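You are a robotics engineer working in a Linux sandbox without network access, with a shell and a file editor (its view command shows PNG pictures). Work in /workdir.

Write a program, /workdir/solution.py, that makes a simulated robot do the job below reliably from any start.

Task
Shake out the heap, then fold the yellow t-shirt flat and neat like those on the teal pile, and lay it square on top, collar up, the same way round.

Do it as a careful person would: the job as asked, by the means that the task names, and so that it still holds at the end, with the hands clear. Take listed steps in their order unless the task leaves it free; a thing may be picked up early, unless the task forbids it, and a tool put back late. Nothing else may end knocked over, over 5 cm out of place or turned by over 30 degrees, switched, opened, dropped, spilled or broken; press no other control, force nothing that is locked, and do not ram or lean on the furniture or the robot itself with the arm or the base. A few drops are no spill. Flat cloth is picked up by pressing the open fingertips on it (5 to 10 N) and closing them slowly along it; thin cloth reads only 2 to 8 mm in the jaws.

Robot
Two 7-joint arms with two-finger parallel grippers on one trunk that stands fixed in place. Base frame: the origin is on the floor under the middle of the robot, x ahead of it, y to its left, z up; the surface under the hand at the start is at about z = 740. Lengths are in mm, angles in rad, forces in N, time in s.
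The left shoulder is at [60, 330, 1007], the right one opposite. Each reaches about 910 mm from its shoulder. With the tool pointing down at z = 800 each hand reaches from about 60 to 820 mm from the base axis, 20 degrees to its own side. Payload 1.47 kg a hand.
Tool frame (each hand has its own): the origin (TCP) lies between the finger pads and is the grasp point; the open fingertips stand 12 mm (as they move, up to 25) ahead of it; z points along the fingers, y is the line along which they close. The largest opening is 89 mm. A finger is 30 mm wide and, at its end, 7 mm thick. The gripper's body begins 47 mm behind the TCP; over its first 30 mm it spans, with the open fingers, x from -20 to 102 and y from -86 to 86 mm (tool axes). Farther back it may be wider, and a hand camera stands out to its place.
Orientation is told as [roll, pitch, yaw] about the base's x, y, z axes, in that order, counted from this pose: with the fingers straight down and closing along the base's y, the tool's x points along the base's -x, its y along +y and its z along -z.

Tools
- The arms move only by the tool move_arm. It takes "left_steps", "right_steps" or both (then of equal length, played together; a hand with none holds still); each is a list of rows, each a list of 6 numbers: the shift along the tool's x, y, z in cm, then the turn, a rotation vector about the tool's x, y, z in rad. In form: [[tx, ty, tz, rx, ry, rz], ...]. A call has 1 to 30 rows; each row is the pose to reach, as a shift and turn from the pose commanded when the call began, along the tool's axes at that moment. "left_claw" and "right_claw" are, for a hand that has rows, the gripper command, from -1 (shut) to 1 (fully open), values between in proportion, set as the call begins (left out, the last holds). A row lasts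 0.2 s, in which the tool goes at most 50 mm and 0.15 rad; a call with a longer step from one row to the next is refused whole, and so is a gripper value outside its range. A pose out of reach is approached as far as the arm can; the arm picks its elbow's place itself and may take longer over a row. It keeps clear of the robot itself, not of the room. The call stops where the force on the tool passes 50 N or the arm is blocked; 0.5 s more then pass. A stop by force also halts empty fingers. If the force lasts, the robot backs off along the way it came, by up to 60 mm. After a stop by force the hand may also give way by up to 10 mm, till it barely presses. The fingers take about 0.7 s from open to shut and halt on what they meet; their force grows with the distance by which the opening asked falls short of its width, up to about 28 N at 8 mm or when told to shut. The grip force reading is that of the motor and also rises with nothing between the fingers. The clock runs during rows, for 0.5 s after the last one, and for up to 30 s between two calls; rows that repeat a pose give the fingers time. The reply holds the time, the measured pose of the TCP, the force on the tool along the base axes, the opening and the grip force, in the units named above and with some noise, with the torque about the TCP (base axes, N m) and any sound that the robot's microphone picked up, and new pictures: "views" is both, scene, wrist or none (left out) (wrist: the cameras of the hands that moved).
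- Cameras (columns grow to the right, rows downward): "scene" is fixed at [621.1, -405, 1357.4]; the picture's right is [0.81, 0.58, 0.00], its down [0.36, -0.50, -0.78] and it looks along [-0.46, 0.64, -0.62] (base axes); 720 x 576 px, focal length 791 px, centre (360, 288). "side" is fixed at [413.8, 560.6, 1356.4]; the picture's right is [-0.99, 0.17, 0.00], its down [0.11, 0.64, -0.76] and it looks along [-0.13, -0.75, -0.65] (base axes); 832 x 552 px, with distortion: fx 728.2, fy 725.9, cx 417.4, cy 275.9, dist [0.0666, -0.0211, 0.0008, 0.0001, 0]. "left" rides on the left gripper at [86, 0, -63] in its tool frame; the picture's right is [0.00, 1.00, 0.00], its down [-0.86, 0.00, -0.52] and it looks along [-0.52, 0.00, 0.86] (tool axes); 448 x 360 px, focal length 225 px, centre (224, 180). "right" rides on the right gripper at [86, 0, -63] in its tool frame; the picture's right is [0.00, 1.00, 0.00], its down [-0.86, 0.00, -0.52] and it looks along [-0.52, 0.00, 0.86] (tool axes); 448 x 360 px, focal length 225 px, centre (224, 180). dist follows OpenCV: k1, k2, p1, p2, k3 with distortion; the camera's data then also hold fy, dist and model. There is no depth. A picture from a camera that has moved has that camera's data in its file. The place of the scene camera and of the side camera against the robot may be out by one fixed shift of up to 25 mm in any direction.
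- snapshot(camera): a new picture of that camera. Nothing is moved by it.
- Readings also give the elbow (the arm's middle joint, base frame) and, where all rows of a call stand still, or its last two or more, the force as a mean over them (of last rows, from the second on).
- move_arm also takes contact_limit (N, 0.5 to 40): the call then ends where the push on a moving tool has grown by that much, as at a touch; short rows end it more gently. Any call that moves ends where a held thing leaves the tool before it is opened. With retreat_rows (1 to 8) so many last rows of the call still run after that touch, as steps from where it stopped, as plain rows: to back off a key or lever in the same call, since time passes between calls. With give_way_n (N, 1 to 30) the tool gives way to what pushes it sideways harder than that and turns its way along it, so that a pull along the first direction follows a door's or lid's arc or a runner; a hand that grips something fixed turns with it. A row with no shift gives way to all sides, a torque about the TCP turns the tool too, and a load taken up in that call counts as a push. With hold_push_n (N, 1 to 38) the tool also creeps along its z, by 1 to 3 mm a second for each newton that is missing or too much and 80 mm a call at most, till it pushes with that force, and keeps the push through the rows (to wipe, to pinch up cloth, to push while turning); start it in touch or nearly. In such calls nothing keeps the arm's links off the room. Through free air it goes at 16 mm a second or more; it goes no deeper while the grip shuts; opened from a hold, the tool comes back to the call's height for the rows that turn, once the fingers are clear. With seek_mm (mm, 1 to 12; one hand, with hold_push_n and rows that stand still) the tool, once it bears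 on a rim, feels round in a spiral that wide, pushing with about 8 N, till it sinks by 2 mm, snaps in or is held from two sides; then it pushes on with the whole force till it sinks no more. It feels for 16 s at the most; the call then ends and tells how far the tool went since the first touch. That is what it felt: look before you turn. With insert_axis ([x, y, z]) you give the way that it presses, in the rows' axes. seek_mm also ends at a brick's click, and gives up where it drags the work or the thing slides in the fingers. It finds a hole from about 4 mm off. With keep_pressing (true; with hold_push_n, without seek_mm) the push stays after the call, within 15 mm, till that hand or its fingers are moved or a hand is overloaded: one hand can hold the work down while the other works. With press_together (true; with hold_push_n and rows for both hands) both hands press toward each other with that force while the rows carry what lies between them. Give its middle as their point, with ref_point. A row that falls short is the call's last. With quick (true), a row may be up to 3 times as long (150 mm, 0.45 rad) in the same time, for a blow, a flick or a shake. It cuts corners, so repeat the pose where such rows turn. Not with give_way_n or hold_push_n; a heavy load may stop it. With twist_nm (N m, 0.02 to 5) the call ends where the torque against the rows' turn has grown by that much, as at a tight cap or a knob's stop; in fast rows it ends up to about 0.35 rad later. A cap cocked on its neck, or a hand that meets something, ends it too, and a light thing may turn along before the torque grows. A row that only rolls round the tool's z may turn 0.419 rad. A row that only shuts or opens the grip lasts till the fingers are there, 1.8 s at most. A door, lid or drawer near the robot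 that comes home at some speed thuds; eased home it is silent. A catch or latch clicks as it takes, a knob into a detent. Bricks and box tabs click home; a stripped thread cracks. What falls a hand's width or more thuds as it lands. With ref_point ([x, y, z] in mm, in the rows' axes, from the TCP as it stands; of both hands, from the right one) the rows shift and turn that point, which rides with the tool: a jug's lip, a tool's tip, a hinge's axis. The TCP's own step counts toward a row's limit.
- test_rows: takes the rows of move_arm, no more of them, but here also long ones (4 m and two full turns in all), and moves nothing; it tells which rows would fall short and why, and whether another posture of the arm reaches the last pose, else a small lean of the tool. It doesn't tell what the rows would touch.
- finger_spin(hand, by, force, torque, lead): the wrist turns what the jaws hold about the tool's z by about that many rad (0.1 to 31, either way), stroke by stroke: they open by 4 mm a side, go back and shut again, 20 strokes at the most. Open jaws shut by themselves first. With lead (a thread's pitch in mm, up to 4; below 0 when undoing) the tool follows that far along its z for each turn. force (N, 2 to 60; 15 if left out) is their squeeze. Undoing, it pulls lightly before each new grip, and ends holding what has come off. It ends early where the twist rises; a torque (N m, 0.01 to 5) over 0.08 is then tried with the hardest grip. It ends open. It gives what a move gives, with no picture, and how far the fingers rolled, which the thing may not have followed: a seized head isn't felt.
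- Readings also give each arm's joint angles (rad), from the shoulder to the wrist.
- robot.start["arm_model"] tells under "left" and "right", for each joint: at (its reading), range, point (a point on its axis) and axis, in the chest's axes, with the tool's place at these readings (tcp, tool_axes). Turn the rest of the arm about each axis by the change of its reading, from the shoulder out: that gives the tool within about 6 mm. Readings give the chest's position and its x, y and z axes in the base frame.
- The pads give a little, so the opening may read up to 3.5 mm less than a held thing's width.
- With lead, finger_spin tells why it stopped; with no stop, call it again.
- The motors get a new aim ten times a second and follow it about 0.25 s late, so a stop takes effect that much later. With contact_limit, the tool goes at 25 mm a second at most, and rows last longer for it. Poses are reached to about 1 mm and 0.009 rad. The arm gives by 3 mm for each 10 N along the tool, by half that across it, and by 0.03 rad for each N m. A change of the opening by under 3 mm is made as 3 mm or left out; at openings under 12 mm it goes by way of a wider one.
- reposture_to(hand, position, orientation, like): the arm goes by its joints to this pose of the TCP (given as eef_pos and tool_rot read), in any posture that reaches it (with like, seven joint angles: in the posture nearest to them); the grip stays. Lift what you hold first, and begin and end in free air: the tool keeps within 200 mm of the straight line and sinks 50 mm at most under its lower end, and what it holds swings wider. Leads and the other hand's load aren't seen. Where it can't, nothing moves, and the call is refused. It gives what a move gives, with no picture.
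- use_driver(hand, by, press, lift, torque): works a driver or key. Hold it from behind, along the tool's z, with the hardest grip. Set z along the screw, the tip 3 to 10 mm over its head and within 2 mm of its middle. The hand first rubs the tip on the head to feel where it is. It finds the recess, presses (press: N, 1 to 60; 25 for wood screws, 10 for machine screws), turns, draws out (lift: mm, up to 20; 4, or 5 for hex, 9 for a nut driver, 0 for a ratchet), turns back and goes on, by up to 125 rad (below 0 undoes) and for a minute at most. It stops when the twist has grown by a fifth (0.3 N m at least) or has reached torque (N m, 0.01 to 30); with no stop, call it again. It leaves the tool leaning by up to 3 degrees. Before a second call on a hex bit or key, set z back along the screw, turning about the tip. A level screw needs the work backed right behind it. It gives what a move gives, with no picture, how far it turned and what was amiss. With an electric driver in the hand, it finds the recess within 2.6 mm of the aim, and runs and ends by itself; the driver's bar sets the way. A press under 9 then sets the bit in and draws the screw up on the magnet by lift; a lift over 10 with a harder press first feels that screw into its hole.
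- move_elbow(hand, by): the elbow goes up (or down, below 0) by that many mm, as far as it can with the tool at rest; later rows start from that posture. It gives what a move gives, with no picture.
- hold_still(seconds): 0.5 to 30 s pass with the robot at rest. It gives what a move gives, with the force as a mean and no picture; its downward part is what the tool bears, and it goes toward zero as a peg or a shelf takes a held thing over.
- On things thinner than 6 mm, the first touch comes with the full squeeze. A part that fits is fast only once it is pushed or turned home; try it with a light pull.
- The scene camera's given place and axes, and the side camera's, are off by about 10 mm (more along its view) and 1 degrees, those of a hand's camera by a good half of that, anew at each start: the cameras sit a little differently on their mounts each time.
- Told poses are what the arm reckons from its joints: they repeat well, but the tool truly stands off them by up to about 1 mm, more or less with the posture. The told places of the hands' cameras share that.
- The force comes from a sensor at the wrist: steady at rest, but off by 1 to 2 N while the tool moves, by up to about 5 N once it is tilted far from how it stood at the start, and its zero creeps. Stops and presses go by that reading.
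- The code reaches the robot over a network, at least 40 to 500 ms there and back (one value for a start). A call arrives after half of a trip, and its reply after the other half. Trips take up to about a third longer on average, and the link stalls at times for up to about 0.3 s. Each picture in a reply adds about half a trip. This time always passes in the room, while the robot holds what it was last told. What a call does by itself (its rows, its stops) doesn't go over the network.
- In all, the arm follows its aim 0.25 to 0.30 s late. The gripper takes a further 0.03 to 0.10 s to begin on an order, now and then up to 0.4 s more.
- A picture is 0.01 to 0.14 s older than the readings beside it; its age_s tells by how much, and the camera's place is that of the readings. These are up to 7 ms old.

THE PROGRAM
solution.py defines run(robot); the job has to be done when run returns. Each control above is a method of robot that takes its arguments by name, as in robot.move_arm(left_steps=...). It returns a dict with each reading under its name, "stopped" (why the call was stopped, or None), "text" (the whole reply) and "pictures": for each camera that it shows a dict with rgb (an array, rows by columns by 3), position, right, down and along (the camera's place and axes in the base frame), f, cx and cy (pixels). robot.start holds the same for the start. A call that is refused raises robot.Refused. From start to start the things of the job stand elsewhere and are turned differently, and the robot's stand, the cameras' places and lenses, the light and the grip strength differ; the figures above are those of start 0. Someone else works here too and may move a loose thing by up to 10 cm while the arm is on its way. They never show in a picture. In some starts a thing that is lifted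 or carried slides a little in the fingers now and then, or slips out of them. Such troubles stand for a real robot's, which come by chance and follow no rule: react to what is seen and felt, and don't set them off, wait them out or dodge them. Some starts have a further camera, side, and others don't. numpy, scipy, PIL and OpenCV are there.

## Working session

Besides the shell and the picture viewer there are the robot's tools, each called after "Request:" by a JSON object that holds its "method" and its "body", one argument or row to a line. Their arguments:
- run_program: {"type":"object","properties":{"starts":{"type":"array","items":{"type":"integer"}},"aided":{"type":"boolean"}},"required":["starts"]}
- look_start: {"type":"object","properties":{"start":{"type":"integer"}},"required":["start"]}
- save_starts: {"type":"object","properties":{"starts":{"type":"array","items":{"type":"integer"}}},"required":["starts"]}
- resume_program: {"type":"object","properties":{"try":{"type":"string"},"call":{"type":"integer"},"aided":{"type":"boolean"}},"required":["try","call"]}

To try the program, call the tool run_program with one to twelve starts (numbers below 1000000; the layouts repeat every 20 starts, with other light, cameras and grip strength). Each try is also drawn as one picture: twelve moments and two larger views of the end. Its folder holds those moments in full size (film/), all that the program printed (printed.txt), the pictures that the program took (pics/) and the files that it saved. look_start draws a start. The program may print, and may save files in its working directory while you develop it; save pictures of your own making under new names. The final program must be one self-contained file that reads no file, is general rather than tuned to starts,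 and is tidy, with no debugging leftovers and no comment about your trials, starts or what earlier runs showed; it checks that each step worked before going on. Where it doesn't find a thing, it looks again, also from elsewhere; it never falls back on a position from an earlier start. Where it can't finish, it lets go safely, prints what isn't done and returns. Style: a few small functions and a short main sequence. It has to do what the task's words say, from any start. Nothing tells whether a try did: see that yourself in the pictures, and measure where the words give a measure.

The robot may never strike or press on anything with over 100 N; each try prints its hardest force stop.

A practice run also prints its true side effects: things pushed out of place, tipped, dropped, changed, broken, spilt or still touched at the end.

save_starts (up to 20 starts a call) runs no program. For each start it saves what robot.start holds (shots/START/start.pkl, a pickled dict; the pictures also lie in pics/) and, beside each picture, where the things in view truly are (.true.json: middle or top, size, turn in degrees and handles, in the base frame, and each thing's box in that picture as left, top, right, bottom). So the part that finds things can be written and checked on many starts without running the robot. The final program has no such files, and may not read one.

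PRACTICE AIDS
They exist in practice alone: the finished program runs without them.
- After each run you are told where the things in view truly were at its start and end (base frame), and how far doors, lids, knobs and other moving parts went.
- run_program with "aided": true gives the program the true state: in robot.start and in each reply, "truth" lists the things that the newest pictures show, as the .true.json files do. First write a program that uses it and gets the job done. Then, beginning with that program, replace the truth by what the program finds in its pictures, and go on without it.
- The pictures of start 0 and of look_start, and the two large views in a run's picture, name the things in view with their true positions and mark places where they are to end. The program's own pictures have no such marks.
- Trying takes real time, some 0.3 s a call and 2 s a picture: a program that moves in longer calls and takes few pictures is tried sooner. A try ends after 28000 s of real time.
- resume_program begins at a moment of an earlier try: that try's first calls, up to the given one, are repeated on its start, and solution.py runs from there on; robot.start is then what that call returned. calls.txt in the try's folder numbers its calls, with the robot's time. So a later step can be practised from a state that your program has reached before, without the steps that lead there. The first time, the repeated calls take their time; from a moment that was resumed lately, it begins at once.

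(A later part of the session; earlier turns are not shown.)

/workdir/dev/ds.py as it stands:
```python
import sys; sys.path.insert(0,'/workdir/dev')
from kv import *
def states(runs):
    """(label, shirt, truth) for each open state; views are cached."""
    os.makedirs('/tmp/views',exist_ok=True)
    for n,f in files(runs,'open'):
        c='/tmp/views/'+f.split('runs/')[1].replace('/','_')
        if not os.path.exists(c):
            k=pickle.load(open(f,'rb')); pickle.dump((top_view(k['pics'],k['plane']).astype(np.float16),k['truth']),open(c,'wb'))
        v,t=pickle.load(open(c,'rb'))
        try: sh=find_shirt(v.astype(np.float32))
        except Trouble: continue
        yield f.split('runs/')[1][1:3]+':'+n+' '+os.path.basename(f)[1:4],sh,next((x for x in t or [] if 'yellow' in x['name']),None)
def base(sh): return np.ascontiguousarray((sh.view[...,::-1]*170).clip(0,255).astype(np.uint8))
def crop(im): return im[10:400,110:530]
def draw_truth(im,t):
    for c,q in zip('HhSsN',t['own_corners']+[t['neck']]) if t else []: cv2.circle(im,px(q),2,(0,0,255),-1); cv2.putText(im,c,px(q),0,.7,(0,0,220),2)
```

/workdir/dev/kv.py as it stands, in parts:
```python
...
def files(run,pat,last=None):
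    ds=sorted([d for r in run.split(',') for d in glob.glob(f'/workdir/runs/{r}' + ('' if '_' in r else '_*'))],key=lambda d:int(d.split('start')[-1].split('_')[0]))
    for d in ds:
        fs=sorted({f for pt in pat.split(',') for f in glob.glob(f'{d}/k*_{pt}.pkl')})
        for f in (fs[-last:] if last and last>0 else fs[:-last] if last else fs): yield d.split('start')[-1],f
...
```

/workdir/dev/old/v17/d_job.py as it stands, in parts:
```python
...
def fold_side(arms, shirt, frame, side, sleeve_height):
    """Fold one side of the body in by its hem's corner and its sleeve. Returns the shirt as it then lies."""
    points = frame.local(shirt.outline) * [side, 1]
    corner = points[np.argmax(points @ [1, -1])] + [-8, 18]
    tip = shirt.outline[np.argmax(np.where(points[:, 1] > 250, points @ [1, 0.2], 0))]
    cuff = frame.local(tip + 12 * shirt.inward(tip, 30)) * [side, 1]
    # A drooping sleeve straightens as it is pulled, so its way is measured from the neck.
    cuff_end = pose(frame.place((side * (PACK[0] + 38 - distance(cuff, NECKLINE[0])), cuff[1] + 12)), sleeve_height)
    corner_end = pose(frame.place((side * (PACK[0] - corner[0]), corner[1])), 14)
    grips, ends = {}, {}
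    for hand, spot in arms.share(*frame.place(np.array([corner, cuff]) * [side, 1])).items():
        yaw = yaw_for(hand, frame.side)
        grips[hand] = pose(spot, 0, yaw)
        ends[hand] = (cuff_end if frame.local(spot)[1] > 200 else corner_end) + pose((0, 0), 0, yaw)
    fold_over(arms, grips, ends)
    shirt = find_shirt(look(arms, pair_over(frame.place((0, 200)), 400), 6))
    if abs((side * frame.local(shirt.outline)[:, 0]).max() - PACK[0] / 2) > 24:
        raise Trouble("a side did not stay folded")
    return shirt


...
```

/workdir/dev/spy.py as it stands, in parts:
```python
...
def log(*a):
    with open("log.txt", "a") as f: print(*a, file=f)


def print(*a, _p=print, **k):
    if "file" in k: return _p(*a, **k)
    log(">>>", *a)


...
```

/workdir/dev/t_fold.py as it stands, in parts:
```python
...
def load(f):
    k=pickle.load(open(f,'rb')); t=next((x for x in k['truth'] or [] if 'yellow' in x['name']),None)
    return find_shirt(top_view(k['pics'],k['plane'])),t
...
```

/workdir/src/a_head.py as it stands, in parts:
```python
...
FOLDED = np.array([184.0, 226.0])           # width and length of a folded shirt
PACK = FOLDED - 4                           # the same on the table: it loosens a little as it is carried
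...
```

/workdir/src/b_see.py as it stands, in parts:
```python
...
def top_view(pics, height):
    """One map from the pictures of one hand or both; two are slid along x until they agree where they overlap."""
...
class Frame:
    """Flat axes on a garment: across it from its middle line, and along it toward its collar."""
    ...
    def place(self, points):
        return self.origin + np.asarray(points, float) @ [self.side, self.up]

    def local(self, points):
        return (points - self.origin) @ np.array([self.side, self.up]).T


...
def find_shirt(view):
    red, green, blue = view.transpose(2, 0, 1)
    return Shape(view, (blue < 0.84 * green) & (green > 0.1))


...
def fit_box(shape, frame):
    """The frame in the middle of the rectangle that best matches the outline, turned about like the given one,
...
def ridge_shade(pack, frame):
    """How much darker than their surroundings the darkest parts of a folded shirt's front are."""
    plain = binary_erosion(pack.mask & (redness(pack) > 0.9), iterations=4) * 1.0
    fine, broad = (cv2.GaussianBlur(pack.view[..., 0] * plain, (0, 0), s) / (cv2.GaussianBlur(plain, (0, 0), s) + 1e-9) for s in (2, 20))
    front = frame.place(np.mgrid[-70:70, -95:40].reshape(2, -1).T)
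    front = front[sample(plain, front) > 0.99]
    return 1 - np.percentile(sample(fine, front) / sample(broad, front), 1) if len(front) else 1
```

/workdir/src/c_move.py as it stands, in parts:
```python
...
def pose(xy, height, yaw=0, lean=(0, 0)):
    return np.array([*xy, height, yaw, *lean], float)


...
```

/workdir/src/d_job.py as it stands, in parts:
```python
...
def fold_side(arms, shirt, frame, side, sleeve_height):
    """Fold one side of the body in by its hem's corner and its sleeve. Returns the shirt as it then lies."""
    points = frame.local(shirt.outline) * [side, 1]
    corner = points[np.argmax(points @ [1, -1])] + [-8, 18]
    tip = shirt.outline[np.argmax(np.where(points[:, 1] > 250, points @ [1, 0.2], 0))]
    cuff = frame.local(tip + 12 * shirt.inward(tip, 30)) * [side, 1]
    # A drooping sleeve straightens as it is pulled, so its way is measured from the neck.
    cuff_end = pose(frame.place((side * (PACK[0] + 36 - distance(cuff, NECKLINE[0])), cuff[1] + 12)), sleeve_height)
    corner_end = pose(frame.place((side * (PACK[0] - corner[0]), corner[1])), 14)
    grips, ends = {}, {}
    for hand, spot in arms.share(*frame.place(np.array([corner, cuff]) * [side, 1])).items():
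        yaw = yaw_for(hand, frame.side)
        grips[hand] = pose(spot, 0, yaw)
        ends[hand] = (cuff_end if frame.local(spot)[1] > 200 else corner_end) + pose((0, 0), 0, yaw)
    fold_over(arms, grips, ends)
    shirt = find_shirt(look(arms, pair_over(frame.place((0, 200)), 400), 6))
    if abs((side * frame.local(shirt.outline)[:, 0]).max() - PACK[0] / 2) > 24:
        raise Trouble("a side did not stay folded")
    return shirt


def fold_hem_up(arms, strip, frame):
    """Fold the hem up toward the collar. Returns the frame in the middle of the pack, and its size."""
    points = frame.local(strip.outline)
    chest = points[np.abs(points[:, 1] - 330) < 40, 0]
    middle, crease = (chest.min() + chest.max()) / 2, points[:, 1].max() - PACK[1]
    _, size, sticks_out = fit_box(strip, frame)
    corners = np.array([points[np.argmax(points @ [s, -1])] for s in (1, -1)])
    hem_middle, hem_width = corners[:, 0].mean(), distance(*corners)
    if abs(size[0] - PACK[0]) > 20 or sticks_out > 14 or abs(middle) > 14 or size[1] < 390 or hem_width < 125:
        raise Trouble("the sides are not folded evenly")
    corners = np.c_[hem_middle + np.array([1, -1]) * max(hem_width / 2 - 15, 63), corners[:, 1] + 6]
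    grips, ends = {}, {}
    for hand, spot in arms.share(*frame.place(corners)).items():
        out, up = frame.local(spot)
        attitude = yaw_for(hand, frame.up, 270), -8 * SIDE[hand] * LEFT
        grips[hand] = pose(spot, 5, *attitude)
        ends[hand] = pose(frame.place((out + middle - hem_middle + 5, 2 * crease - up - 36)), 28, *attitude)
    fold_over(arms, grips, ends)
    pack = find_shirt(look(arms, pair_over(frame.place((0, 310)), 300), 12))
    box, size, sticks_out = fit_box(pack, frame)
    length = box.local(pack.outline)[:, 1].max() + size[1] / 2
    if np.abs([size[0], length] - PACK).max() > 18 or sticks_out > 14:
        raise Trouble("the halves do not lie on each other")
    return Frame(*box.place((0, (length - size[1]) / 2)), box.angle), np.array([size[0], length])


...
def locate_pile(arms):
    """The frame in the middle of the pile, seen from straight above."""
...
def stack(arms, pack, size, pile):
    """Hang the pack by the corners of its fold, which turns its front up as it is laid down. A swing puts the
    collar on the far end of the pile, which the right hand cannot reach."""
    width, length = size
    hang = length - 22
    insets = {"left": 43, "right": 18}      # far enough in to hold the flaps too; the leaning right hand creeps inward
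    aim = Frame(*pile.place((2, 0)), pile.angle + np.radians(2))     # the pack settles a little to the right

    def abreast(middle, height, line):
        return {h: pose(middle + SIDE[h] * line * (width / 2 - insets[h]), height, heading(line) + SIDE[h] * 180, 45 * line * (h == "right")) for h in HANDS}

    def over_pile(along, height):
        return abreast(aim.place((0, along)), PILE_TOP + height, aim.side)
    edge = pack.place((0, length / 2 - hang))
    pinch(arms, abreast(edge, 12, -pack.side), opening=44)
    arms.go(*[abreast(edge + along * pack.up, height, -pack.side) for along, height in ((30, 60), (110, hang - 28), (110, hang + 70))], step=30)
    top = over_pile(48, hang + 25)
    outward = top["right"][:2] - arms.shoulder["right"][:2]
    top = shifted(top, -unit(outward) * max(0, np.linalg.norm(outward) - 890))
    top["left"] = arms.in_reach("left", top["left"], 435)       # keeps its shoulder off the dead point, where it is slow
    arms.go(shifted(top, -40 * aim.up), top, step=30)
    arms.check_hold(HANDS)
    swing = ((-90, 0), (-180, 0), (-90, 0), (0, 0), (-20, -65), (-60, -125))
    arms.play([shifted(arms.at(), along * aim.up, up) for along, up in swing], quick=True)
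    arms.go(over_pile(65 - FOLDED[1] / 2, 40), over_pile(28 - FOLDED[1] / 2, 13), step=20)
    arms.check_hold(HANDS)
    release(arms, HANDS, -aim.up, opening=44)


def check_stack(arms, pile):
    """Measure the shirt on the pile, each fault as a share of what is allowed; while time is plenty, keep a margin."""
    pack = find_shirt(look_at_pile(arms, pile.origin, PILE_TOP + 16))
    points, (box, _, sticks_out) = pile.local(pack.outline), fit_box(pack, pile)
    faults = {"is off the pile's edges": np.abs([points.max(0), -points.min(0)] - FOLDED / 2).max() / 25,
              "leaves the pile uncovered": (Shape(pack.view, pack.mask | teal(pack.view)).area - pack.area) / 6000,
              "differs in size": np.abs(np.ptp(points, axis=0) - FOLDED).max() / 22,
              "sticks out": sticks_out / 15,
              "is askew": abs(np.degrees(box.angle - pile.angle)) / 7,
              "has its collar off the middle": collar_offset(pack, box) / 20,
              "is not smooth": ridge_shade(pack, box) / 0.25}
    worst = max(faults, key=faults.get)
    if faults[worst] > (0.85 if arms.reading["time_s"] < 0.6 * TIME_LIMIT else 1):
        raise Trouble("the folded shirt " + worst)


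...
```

View /workdir/view/a.jpg

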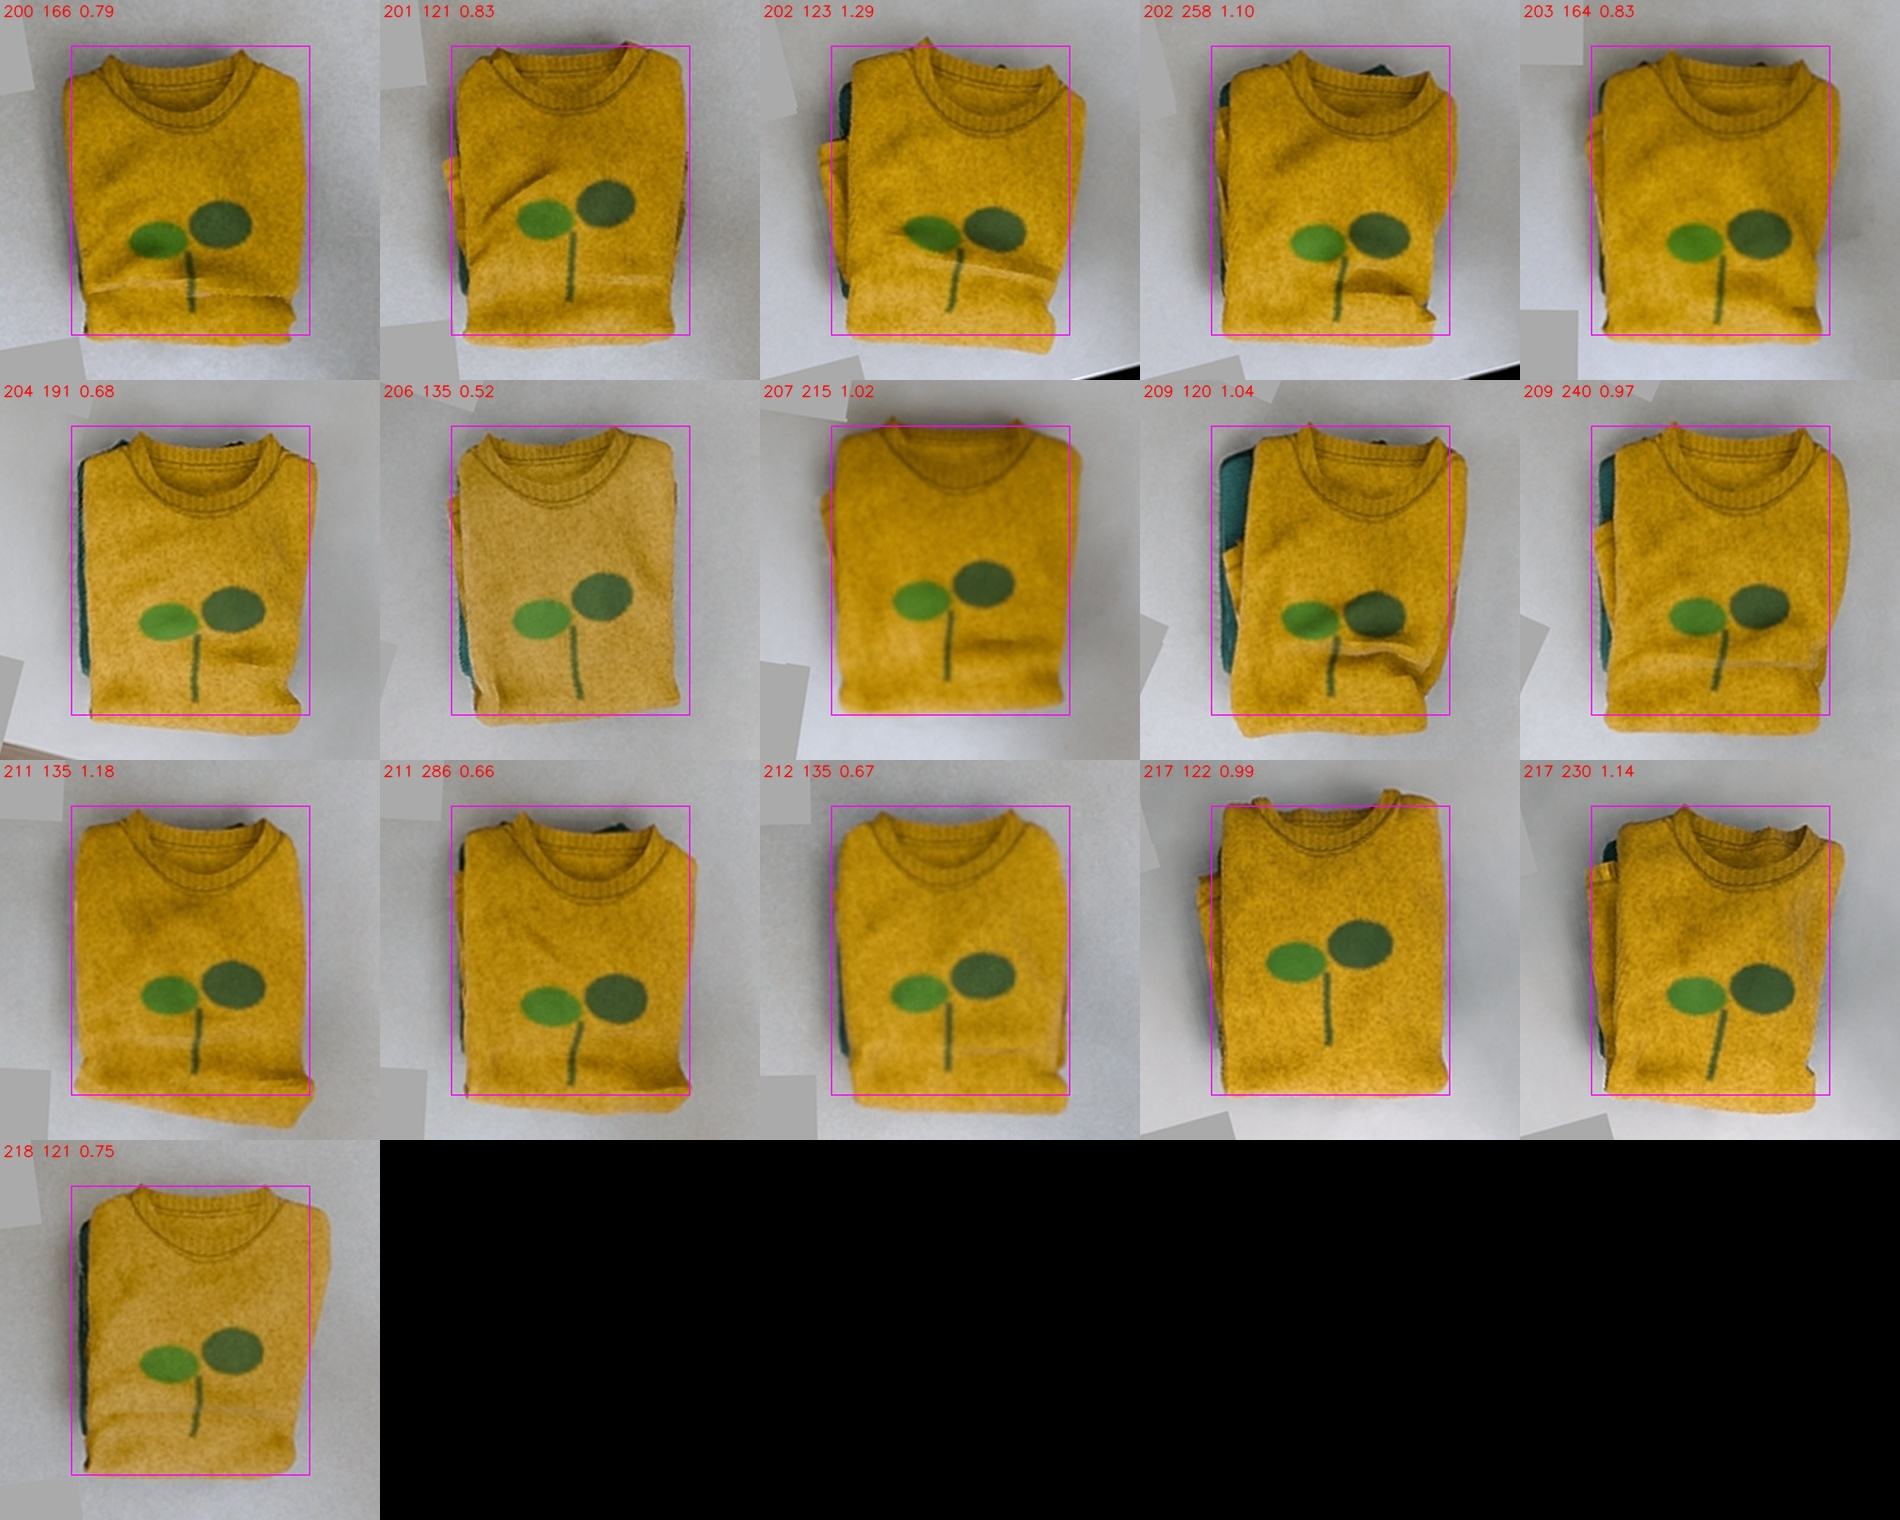

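```bash
cd /workdir; ls runs/025_start200/film | head -30; cd dev; python3 t_chk.py 018 | cut -c1-220; python3 - <<'E'
import cv2,numpy as np
ims=[]
for s in (200,203,204,211):
    im=cv2.imread(f'/workdir/runs/025_start{s}/film.png'); print(im.shape)
    ims.append(im[-int(im.shape[0]*0.42):])
h=min(i.shape[0] for i in ims); w=min(i.shape[1] for i in ims)
cv2.imwrite('/workdir/view/b.jpg',np.vstack([i[:h,:w] for i in ims[:2]]))
E
```

```text
00_0s.png
01_24s.png
02_43s.png
03_67s.png
04_98s.png
05_118s.png
06_153s.png
07_186s.png
08_234s.png
09_296s.png
10_350s.png
11_436s.png
80 135 lo [ -92. -116.] hi [ 99. 116.] box [181. 217.] | edge 0.27 teal 0.00 size 0.32 out 0.37 ang 0.30 col 0.40 smooth 0.32 | true [[-81, -107], [-92, 104], [94, 96], [77, -111]] neck [ -5. 104.] top 35
81 122 lo [ -95. -117.] hi [111. 107.] box [181. 211.] | edge 0.75 teal 0.00 size 0.97* out 1.02* ang 0.34 col 0.45 smooth 0.13 | true [[-82, -108], [-93, 93], [113, 78], [77, -115]] neck [-5. 97.] top 32
82 122 lo [ -99. -110.] hi [109. 123.] box [190. 220.] | edge 0.68 teal 0.00 size 1.11* out 0.77 ang 0.22 col 0.25 smooth 0.25 | true [[-82, -108], [-105, 96], [100, 97], [81, -106]] neck [ -8. 113.] top 31
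82 286 lo [ -90. -111.] hi [104. 122.] box [180. 220.] | edge 0.50 teal 0.00 size 0.47 out 0.76 ang 0.06 col 0.60 smooth 0.35 | true [[-81, -107], [-93, 105], [96, 101], [77, -107]] neck [-12. 114.] top 34
84 149 lo [ -94. -105.] hi [105. 129.] box [186. 218.] | edge 0.63 teal 0.00 size 0.68 out 0.45 ang 0.55 col 0.25 smooth 0.12 | true [[85, -108], [-89, -101], [-77, 118], [106, 101]] neck [ 12. 113.] top 31
85 144 lo [ -99. -117.] hi [107. 113.] box [184. 218.] | edge 0.58 teal 0.00 size 0.98* out 0.83 ang 0.65 col 0.00 smooth 0.20 | true [[-82, -105], [-78, 107], [91, 100], [81, -114]] neck [ 12. 103.] top 33
88 119 lo [-108. -117.] hi [ 90. 121.] box [184. 226.] | edge 0.66 teal 0.00 size 0.67 out 0.51 ang 0.16 col 0.15 smooth 0.24 | true [[82, -106], [-78, -103], [-106, 103], [83, 107]] neck [ -6. 115.] top 32
90 192 lo [ -98. -110.] hi [110. 121.] box [196. 220.] | edge 0.72 teal 0.00 size 1.07* out 0.43 ang 0.13 col 0.40 smooth 0.43 | true [[-78, -107], [-100, 102], [105, 97], [84, -102]] neck [ -1. 116.] top 33
92 178 lo [ -98. -115.] hi [110. 125.] box [194. 222.] | edge 0.74 teal 0.00 size 1.13* out 0.82 ang 0.85 col 0.80 smooth 0.42 | true [[-74, -112], [-97, 97], [111, 94], [82, -95]] neck [-19. 112.] top 35
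93 134 lo [ -94. -109.] hi [ 97. 121.] box [176. 219.] | edge 0.32 teal 0.00 size 0.30 out 0.66 ang 0.23 col 0.40 smooth 0.29 | true [[79, -103], [-73, -106], [-97, 99], [97, 98]] neck [ -9. 111.] top 34
95 108 lo [ -89. -118.] hi [104. 115.] box [186. 219.] | edge 0.50 teal 0.00 size 0.43 out 0.26 ang 0.20 col 0.30 smooth 0.40 | true [[-81, -107], [-80, 107], [88, 106], [88, -110]] neck [ 21. 105.] top 33
98 122 lo [-100. -106.] hi [ 97. 117.] box [186. 215.] | edge 0.31 teal 0.00 size 0.57 out 0.39 ang 0.16 col 0.55 smooth 0.48 | true [[-83, -95], [-104, 108], [84, 106], [72, -107]] neck [-15. 114.] top 35
99 121 lo [ -81. -110.] hi [119. 127.] box [184. 225.] | edge 1.09* teal 0.00 size 0.72 out 0.87* ang 0.14 col 0.25 smooth 0.28 | true [[75, -109], [-81, -103], [-75, 119], [117, 89]] neck [ 14. 118.] top 34
99 228 lo [ -81. -118.] hi [107. 119.] box [171. 222.] | edge 0.59 teal 0.01 size 0.49 out 0.93* ang 0.00 col 0.30 smooth 0.56 | true [[75, -113], [-72, -114], [-77, 103], [99, 94]] neck [ 10. 106.] top 35
(1000, 1280, 3)
(1000, 1280, 3)
(1000, 1280, 3)
(1000, 1280, 3)
```

View /workdir/view/b.jpg

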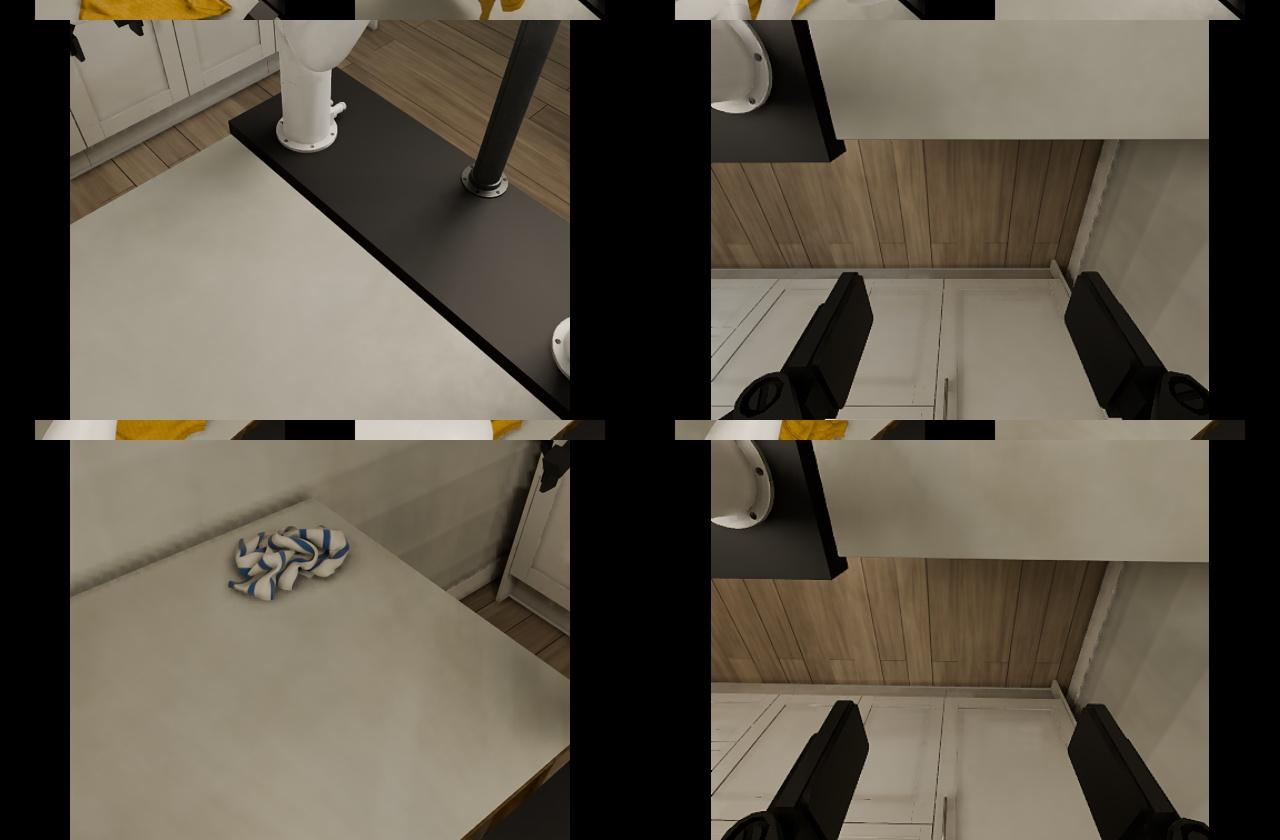

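```bash
cd /workdir/dev; cat > t_grip.py <<'E'
from ds import *
import re
exec(open('/workdir/src/d_job.py').read())
for run in sys.argv[1:]:
  for n,f in files(run,'end*'):
    k=pickle.load(open(f,'rb'))
    if 'plane' not in k: continue
    d=os.path.dirname(f); b=os.path.basename(f); no=int(b[1:4])
    prev=lambda kind:pickle.load(open([g for g in sorted(glob.glob(d+f'/k*_{kind}.pkl')) if os.path.basename(g)<b][-1],'rb'))
    kp=prev('pile'); look_at_pile=lambda a,m,p:top_view(kp['pics'],p); pile=locate_pile(None)
    kh=prev('half'); pack=find_shirt(top_view(kh['pics'],12)); box,size,out=fit_box(pack,Frame(0,0,np.pi))
    y0=[t for t in kh['truth'] if 'yellow' in t['name']][0]; y=[t for t in k['truth'] if 'yellow' in t['name']][0]
    L=[l for l in open(d+'/log.txt') if l.startswith('#') and int(l.split()[0][1:])<=no and 'stack/pinch' in l][-1]
    w=re.findall(r' w(\d+\.\d)',L); pos=[np.array(x.split(),float) for x in re.findall(r'[lr]:\[([^\]]*)\]',L)]
    F=lambda P:box.local(np.array(P)[...,:2])*[-1,1]; G=lambda P:pile.local(np.array(P)[...,:2])
    srt=lambda P:P[np.argsort(-P[:,0])].round().astype(int).tolist()
    c=G(y['corners']); far=c[c[:,1]>0]; near=c[c[:,1]<0]
    print(run,n,'w',w,'z',[int(p[2]) for p in pos],'size',size.round(),'table hem',srt(F(y0['own_corners'][:2])),'neck',F(y0['neck']).round(),'| pile hem',srt(G(y['own_corners'][:2])),'neck',G(y['neck']).round(),'far',[x[0] for x in srt(far)],'near',srt(near))
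E
python3 t_grip.py 017 018 025
```

```text
017 63 w ['7.2', '6.1'] z [773, 770] size [172. 207.] table hem [[19, 102], [-5, 97]] neck [-6. 94.] | pile hem [[43, 83], [-52, 63]] neck [-12.  86.] far [85, -98] near [[81, -111], [-68, -123]]
017 66 w ['6.4', '6.8'] z [772, 771] size [179. 206.] table hem [[14, 99], [-21, 96]] neck [ 2. 95.] | pile hem [[70, 92], [-45, 81]] neck [-13. 101.] far [93, -93] near [[88, -101], [-81, -113]]
017 67 w ['6.3', '6.0'] z [773, 770] size [175. 212.] table hem [[11, 97], [-12, 86]] neck [  5. 106.] | pile hem [[71, 80], [-40, 65]] neck [ -3. 111.] far [87, -90] near [[79, -115], [-79, -112]]
017 69 w ['6.4', '6.4'] z [773, 768] size [180. 206.] table hem [[35, 101], [-16, 94]] neck [ 1. 94.] | pile hem [[72, 70], [-60, 70]] neck [ -9. 103.] far [72, -106] near [[84, -114], [-78, -113]]
017 71 w ['7.2', '5.6'] z [774, 770] size [169. 208.] table hem [[31, 97], [-24, 97]] neck [ -7. 104.] | pile hem [[75, 78], [-53, 78]] neck [ -7. 111.] far [91, -97] near [[83, -113], [-77, -107]]
017 74 w ['6.5', '5.0'] z [773, 771] size [166. 209.] table hem [[13, 104], [-15, 94]] neck [ -6. 103.] | pile hem [[55, 93], [-62, 79]] neck [-15. 106.] far [94, -94] near [[81, -102], [-74, -113]]
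017 76 w ['6.3', '6.3'] z [774, 770] size [173. 205.] table hem [[4, 95], [-16, 101]] neck [-3. 99.] | pile hem [[40, 86], [-61, 80]] neck [ -6. 103.] far [92, -95] near [[85, -107], [-75, -113]]
017 77 w ['6.7', '5.3'] z [772, 768] size [184. 206.] table hem [[30, 100], [-17, 96]] neck [ -3. 100.] | pile hem [[105, 77], [-56, 78]] neck [ -8. 111.] far [96, -88] near [[86, -112], [-75, -109]]
018 80 w ['8.0', '5.2'] z [772, 770] size [178. 209.] table hem [[0, 102], [-26, 109]] neck [ -5. 101.] | pile hem [[62, 92], [-72, 77]] neck [ -5. 104.] far [94, -92] near [[77, -111], [-81, -107]]
018 81 w ['7.0', '5.5'] z [773, 773] size [171. 212.] table hem [[28, 109], [-20, 104]] neck [-3. 94.] | pile hem [[84, 90], [-37, 82]] neck [-5. 97.] far [113, -93] near [[77, -115], [-82, -108]]
018 82 w ['6.8', '5.4'] z [773, 772] size [172. 209.] table hem [[-3, 102], [-47, 93]] neck [ -5. 107.] | pile hem [[67, 90], [-65, 76]] neck [ -8. 113.] far [100, -105] near [[81, -106], [-82, -108]]
018 82 w ['7.1', '5.4'] z [773, 772] size [168. 211.] table hem [[2, 95], [-42, 62]] neck [ -6. 106.] | pile hem [[92, 86], [-43, 69]] neck [-12. 114.] far [96, -93] near [[77, -107], [-81, -107]]
018 84 w ['5.6', '6.0'] z [774, 773] size [183. 214.] table hem [[25, 89], [-32, 82]] neck [  1. 107.] | pile hem [[81, 79], [-41, 81]] neck [ 12. 113.] far [106, -77] near [[85, -108], [-89, -101]]
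018 85 w ['6.4', '4.8'] z [773, 771] size [170. 207.] table hem [[17, 91], [-24, 95]] neck [ 1. 94.] | pile hem [[68, 79], [-79, 77]] neck [ 12. 103.] far [91, -78] near [[81, -114], [-82, -105]]
018 88 w ['8.0', '5.3'] z [774, 770] size [165. 209.] table hem [[5, 90], [-47, 99]] neck [ -5. 102.] | pile hem [[43, 77], [-81, 85]] neck [ -6. 115.] far [83, -106] near [[82, -106], [-78, -103]]
018 90 w ['7.1', '4.8'] z [774, 771] size [176. 210.] table hem [[13, 105], [-14, 94]] neck [  7. 104.] | pile hem [[106, 85], [-51, 86]] neck [ -1. 116.] far [105, -100] near [[84, -102], [-78, -107]]
018 92 w ['4.7', '5.9'] z [773, 771] size [168. 210.] table hem [[8, 101], [-12, 89]] neck [  2. 106.] | pile hem [[118, 87], [-43, 66]] neck [-19. 112.] far [111, -97] near [[82, -95], [-74, -112]]
018 93 w ['5.2', '4.8'] z [774, 769] size [170. 206.] table hem [[17, 103], [-23, 86]] neck [-10. 102.] | pile hem [[57, 87], [-44, 84]] neck [ -9. 111.] far [97, -97] near [[79, -103], [-73, -106]]
018 95 w ['6.5', '5.5'] z [774, 770] size [184. 203.] table hem [[31, 89], [-38, 101]] neck [ 4. 95.] | pile hem [[75, 72], [-81, 62]] neck [ 21. 105.] far [88, -80] near [[88, -110], [-81, -107]]
018 98 w ['4.4', '4.8'] z [772, 774] size [178. 206.] table hem [[22, 97], [-46, 94]] neck [-10. 103.] | pile hem [[61, 77], [-82, 83]] neck [-15. 114.] far [84, -104] near [[72, -107], [-83, -95]]
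018 99 w ['6.4', '6.8'] z [774, 772] size [170. 211.] table hem [[2, 103], [-27, 92]] neck [  0. 105.] | pile hem [[102, 86], [-34, 72]] neck [ 14. 118.] far [117, -75] near [[75, -109], [-81, -103]]
018 99 w ['8.0', '5.6'] z [773, 771] size [170. 209.] table hem [[-9, 105], [-35, 90]] neck [  1. 101.] | pile hem [[58, 93], [-28, 74]] neck [ 10. 106.] far [99, -77] near [[75, -113], [-72, -114]]
025 200 w ['8.0', '7.7'] z [776, 771] size [179. 210.] table hem [[15, 99], [-13, 79]] neck [  6. 103.] | pile hem [[56, 73], [-37, 55]] neck [  8. 102.] far [98, -83] near [[83, -114], [-78, -116]]
025 201 w ['8.8', '8.4'] z [774, 771] size [179. 213.] table hem [[20, 91], [-27, 83]] neck [  4. 102.] | pile hem [[53, 44], [-64, 45]] neck [  1. 112.] far [80, -92] near [[81, -115], [-81, -108]]
025 202 w ['8.4', '7.5'] z [774, 770] size [181. 212.] table hem [[13, 91], [-26, 94]] neck [ -1. 102.] | pile hem [[62, 54], [-59, 59]] neck [-34. 106.] far [76, -119] near [[75, -114], [-75, -125]]
025 202 w ['9.6', '7.2'] z [776, 770] size [183. 208.] table hem [[14, 98], [-40, 86]] neck [ -1. 101.] | pile hem [[56, 76], [-63, 59]] neck [-29.  99.] far [70, -106] near [[83, -110], [-81, -113]]
025 203 w ['8.1', '6.8'] z [774, 772] size [178. 210.] table hem [[19, 103], [-17, 98]] neck [-2. 99.] | pile hem [[56, 75], [-35, 79]] neck [-21. 105.] far [79, -108] near [[87, -105], [-82, -114]]
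025 204 w ['8.1', '6.8'] z [773, 772] size [173. 209.] table hem [[2, 97], [-33, 45]] neck [ -8. 103.] | pile hem [[21, 64], [-26, 47]] neck [-19.  99.] far [80, -107] near [[74, -116], [-79, -120]]
025 206 w ['8.4', '8.1'] z [773, 772] size [168. 206.] table hem [[20, 103], [-35, 94]] neck [ 6. 95.] | pile hem [[48, 79], [-29, 81]] neck [ 14. 105.] far [85, -76] near [[72, -116], [-85, -104]]
025 207 w ['6.9', '7.5'] z [773, 772] size [187. 213.] table hem [[37, 98], [-23, 87]] neck [ -4. 108.] | pile hem [[69, 74], [-48, 68]] neck [ -4. 115.] far [91, -103] near [[88, -110], [-86, -104]]
025 209 w ['7.1', '7.7'] z [773, 770] size [171. 217.] table hem [[19, 90], [-37, 77]] neck [-10. 109.] | pile hem [[43, 30], [-59, 37]] neck [-37. 101.] far [52, -112] near [[70, -126], [-72, -120]]
025 209 w ['7.1', '6.0'] z [773, 770] size [180. 215.] table hem [[16, 90], [-22, 84]] neck [ -2. 109.] | pile hem [[64, 46], [-44, 33]] neck [-25. 105.] far [73, -112] near [[78, -122], [-81, -123]]
025 211 w ['8.0', '7.0'] z [773, 770] size [187. 211.] table hem [[42, 98], [-51, 58]] neck [  6. 102.] | pile hem [[76, 71], [-59, 15]] neck [-11. 101.] far [86, -67] near [[89, -106], [-79, -134]]
025 211 w ['7.7', '8.3'] z [773, 772] size [181. 211.] table hem [[10, 105], [-57, 68]] neck [  3. 103.] | pile hem [[62, 73], [-44, 38]] neck [-17.  99.] far [79, -106] near [[80, -114], [-90, -117]]
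025 212 w ['8.1', '8.5'] z [772, 772] size [179. 207.] table hem [[15, 100], [-60, 58]] neck [ 10. 101.] | pile hem [[62, 60], [-67, 28]] neck [  3. 104.] far [85, -75] near [[72, -121], [-79, -126]]
025 217 w ['7.8', '6.3'] z [773, 772] size [183. 212.] table hem [[22, 87], [-58, 67]] neck [  2. 103.] | pile hem [[76, 65], [-64, 44]] neck [  4. 116.] far [83, -86] near [[83, -115], [-87, -109]]
025 217 w ['7.8', '6.7'] z [773, 770] size [173. 209.] table hem [[13, 97], [-24, 93]] neck [  1. 104.] | pile hem [[76, 68], [-53, 52]] neck [-33.  98.] far [69, -107] near [[83, -110], [-78, -125]]
025 218 w ['9.3', '5.3'] z [775, 770] size [177. 210.] table hem [[18, 92], [-9, 96]] neck [ -7. 103.] | pile hem [[51, 61], [-61, 52]] neck [-16. 108.] far [75, -114] near [[81, -112], [-77, -109]]
```

```bash
cd /workdir; mkdir -p old/v20; cp src/* old/v20/; python3 - <<'E'
s=open('src/d_job.py').read()
def rep(a,b):
    global s
    assert s.count(a)==1,a
    s=s.replace(a,b)
rep("PACK[0] + 36 -","PACK[0] + 38 -")
rep("    corner_end = pose(frame.place((side * (PACK[0] - corner[0]), corner[1])), 14)\n",
    "    # The hem's end is folded a little narrower, so that it stays hidden under the front.\n    corner_end = pose(frame.place((side * (PACK[0] - 8 - corner[0]), corner[1])), 14)\n")
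rep("hem_middle + 5,","hem_middle + 8,")
rep("chest = points[np.abs(points[:, 1] - 330) < 40, 0]","chest = points[np.argsort(np.abs(points[:, 1] - 330))[:80], 0]")
rep("hang = length - 22","hang = length - 14")
rep('"left": 43,','"left": 31,')
rep("over_pile(65 - FOLDED[1] / 2, 40), over_pile(28 - FOLDED[1] / 2, 13)","over_pile(63 - FOLDED[1] / 2, 40), over_pile(26 - FOLDED[1] / 2, 13)")
rep("ridge_shade(pack, box) / 0.25","ridge_shade(pack, box) / 0.21")
open('src/d_job.py','w').write(s)
E
cat src/a_head.py src/b_see.py src/c_move.py src/d_job.py > solution.py; python3 -m py_compile solution.py; python3 -m pyflakes solution.py 2>&1 | head; python3 -m pycodestyle --max-line-length=150 solution.py 2>&1 | head; awk 'length>150' solution.py | wc -l
python3 dev/mock.py 017_start70/k117_open 014_start13/k111_open 017_start60/k083_side 017_start60/k093_side 014_start13/k140_half 014_start17/k103_pile 014_start17/k105_pile 014_start17/k118_end | tail -42; grep -n "open(\|truth\|pickle" solution.py; ls runs/025_start218 runs/025_start218/pics | head -70; head -5 runs/025_start218/calls.txt | cut -c1-300
```

```text
python3.13: No module named pyflakes
python3.13: No module named pycodestyle
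1
38 fold_side/fold_over/pinch/close_on_cloth [ 374 -162    3  178    0    0] [ 645 -125    3 -182    0    0]
41 fold_side/fold_over/go [368  40  20 178   0   0] [ 649  -10   14 -182    0    0]
42 fold_side/fold_over/release [368  40  20 178   0   0] [ 649  -10   14 -182    0    0]
43 fold_side/fold_over/release/go [368  80  90 178   0   0] [ 649   30   84 -182    2    1]
47 fold_side/look/go [458 252 281  90   0 -31] [ 458 -204  281  -90    0   31]
51 fold_side/fold_over/pinch/go [655 152   9 178   0   0] [ 349  249    9 -182    0    0]
52 fold_side/fold_over/pinch/close_on_cloth [655 152   3 178   0   0] [ 349  249    3 -182    0    0]
53 fold_side/fold_over/pinch/close_on_cloth [655 152   3 178   0   0] [ 349  249    3 -182    0    0]
57 fold_side/fold_over/go [652  57  14 178   0   0] [ 329    3   30 -182    0    0]
57 fold_side/fold_over/release [652  57  14 178   0   0] [ 329    3   30 -182    0    0]
59 fold_side/fold_over/release/go [650  17  84 178   0   0] [ 327  -37  100 -182    0    0]
63 fold_side/look/go [458 252 281  90   0 -31] [ 458 -204  281  -90    0   31]
Setback: the sides are not folded evenly
64  [458 252 281  90   0 -31] [ 458 -204  281  -90    0   31]
66 go [360 430 280  90   0   0] [ 458 -204  281  -90    0   31]
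67  [360 430 280  90   0   0] [ 458 -204  281  -90    0   31]
69 go [360 430 280  90   0   0] [ 360 -430  280  -90    0    0]
70 locate_shirt/look/go [450 338 321  90   0 -31] [ 450 -288  321  -90    0   31]
72 loosen/pull_out/go [454  76 130 103   0   0] [ 360 -430  280  -90    0    0]
73 loosen/pull_out/go [454  76   0 103   0   0] [ 360 -430  280  -90    0    0]
75 loosen/pull_out/close_on_cloth [454  76  -6 103   0   0] [ 360 -430  280  -90    0    0]
76 loosen/pull_out/close_on_cloth [454  76  -6 103   0   0] [ 360 -430  280  -90    0    0]
79 loosen/pull_out/draw_out/go [ 450 -105  540  103   19  -21] [ 360 -430  280  -90    0    0]
81 loosen/pull_out/draw_out [ 450 -105  540  103   19  -21] [ 360 -430  280  -90    0    0]
84 loosen/pull_out/draw_out/go [450 275  20 103   0   0] [ 360 -430  280  -90    0    0]
85 loosen/pull_out/draw_out/release [450 275  20 103   0   0] [ 360 -430  280  -90    0    0]
87 loosen/pull_out/draw_out/release/go [450 315  90 103   0   0] [ 360 -430  280  -90    0    0]
89 locate_shirt/look/go [450 338 321  90   0 -31] [ 450 -288  321  -90    0   31]
91 locate_shirt/look/go [450 618 321  90   0 -31] [450  -8 321 -90   0  31]
93 locate_shirt/look/go [600 338 321  90   0 -31] [ 600 -288  321  -90    0   31]
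95 loosen/pull_out/go [410 543 130  90   0   0] [ 360 -430  280  -90    0    0]
96 loosen/pull_out/go [410 543   0  90   0   0] [ 360 -430  280  -90    0    0]
97 loosen/pull_out/close_on_cloth [410 543  -6  90   0   0] [ 360 -430  280  -90    0    0]
98 loosen/pull_out/close_on_cloth [410 543  -6  90   0   0] [ 360 -430  280  -90    0    0]
104 loosen/pull_out/draw_out/go [ 450 -105  540   90   19  -21] [ 360 -430  280  -90    0    0]
105 loosen/pull_out/draw_out [ 450 -105  540   90   19  -21] [ 360 -430  280  -90    0    0]
109 loosen/pull_out/draw_out/go [450 275  20  90   0   0] [ 360 -430  280  -90    0    0]
110 loosen/pull_out/draw_out/release [450 275  20  90   0   0] [ 360 -430  280  -90    0    0]
111 loosen/pull_out/draw_out/release/go [450 315  90  90   0   0] [ 360 -430  280  -90    0    0]
113 locate_shirt/look/go [450 338 321  90   0 -31] [ 450 -288  321  -90    0   31]
end of pictures pop from empty list
1.389096975326538
runs/025_start218:
calls.txt
film
film.png
full.txt
k005_open.pkl
k017_open.pkl
k032_open.pkl
k046_open.pkl
k061_open.pkl
k074_open.pkl
k084_side.pkl
k093_side.pkl
k104_half.pkl
k107_pile.pkl
k109_pile.pkl
k121_end.pkl
log.txt
pics
printed.txt
solution.py

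runs/025_start218/pics:
000_left.json
000_left.png
000_right.json
000_right.png
000_scene.json
000_scene.png
000_side.json
000_side.png
005_left.json
005_left.png
006_right.json
006_right.png
021_left.json
021_left.png
022_right.json
022_right.png
041_left.json
041_left.png
042_right.json
042_right.png
060_left.json
060_left.png
061_right.json
061_right.png
080_left.json
080_left.png
081_right.json
081_right.png
096_left.json
096_left.png
097_right.json
097_right.png
108_left.json
108_left.png
109_right.json
109_right.png
119_left.json
119_left.png
120_right.json
120_right.png
132_left.json
132_left.png
133_right.json
133_right.png
136_left.json
136_left.png
138_left.json
1 3.9 s move_arm
2 5.7 s reposture_to
3 7.1 s reposture_to
4 7.2 s snapshot
5 7.4 s snapshot
```

```bash
cd /workdir; python3 dev/mock.py $(for k in k005_open k017_open k032_open k046_open k061_open k074_open k084_side k093_side k104_half k107_pile k109_pile k121_end; do echo 025_start218/$k; done) | tail -26; awk 'length>150' solution.py; cat runs/025_start218/pics/138_left.json; cat runs/025_start218/printed.txt; cat dev/ds.py
```

```text
142 fold_side/fold_over/pinch/close_on_cloth [642 178   3 183   0   0] [ 363  226    3 -177    0    0]
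144 fold_side/fold_over/go [647  65  14 183   0   0] [ 362    5   30 -177    0    0]
145 fold_side/fold_over/release [647  65  14 183   0   0] [ 362    5   30 -177    0    0]
147 fold_side/fold_over/release/go [648  25  84 183   0   0] [ 362  -35  100 -177    0    0]
151 fold_side/look/go [469 255 281  90   0 -31] [ 469 -201  281  -90    0   31]
157 fold_hem_up/fold_over/pinch/go [667  99  14 273   0  -8] [ 667  -27   14 -267    0    8]
158 fold_hem_up/fold_over/pinch/close_on_cloth [667  99   8 273   0  -8] [ 667  -27    8 -267    0    8]
159 fold_hem_up/fold_over/pinch/close_on_cloth [667  99   8 273   0  -8] [ 667  -27    8 -267    0    8]
163 fold_hem_up/fold_over/go [292  75  28 273   0  -8] [ 304  -50   28 -267    0    8]
164 fold_hem_up/fold_over/release [292  75  28 273   0  -8] [ 304  -50   28 -267    0    8]
166 fold_hem_up/fold_over/release/go [252  73  98 273   0  -8] [ 264  -53   98 -267    0    8]
172 fold_hem_up/look/go [359 200 281  90   0 -31] [ 359 -156  281  -90    0   31]
174 look_at_pile/look/go [420 603 281  90   0 -31] [ 360 -430  280  -90    0    0]
175 look_at_pile/look/go [434 647 281  90   0 -31] [ 360 -430  280  -90    0    0]
181 pinch/go [453  86  21 273   0   0] [459 -42  21 -87  -2  45]
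183 pinch/close_on_cloth [453  86  15 273   0   0] [459 -42  15 -87  -2  45]
184 pinch/close_on_cloth [453  86  15 273   0   0] [459 -42  15 -87  -2  45]
186 go [343  80 277 273   0   0] [350 -47 277 -87  -2  45]
191 go [476 591 274 264  12   8] [463 463 274 -96  23  59]
193  [416 596 149 264  12   8] [403 469 149 -96  23  59]
194 go [353 628  55 264   0   0] [341 500  55 -96  16  60]
195 release [353 628  55 264   0   0] [341 500  55 -96  16  60]
197 release/go [313 631 125 264   0   0] [301 504 125 -96  16  60]
203 look_at_pile/look/go [434 648 281  90   0 -31] [ 360 -430  280  -90    0    0]
The shirt lies folded on the pile.
2.3607165813446045
        return {h: pose(middle + SIDE[h] * line * (width / 2 - insets[h]), height, heading(line) + SIDE[h] * 180, 45 * line * (h == "right")) for h in HANDS}
{"position": [435.0, 618.5, 1140.8], "right": [-1.0, -0.0031, 0.0006], "down": [-0.0031, 1.0, 0.004], "along": [-0.0006, 0.004, -1.0], "f": 225.3, "cx": 224.0, "cy": 180.0, "age_s": 0.108}import sys; sys.path.insert(0,'/workdir/dev')
from kv import *
def states(runs):
    """(label, shirt, truth) for each open state; views are cached."""
    os.makedirs('/tmp/views',exist_ok=True)
    for n,f in files(runs,'open'):
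        c='/tmp/views/'+f.split('runs/')[1].replace('/','_')
        if not os.path.exists(c):
            k=pickle.load(open(f,'rb')); pickle.dump((top_view(k['pics'],k['plane']).astype(np.float16),k['truth']),open(c,'wb'))
        v,t=pickle.load(open(c,'rb'))
        try: sh=find_shirt(v.astype(np.float32))
        except Trouble: continue
        yield f.split('runs/')[1][1:3]+':'+n+' '+os.path.basename(f)[1:4],sh,next((x for x in t or [] if 'yellow' in x['name']),None)
def base(sh): return np.ascontiguousarray((sh.view[...,::-1]*170).clip(0,255).astype(np.uint8))
def crop(im): return im[10:400,110:530]
def draw_truth(im,t):
    for c,q in zip('HhSsN',t['own_corners']+[t['neck']]) if t else []: cv2.circle(im,px(q),2,(0,0,255),-1); cv2.putText(im,c,px(q),0,.7,(0,0,220),2)
```

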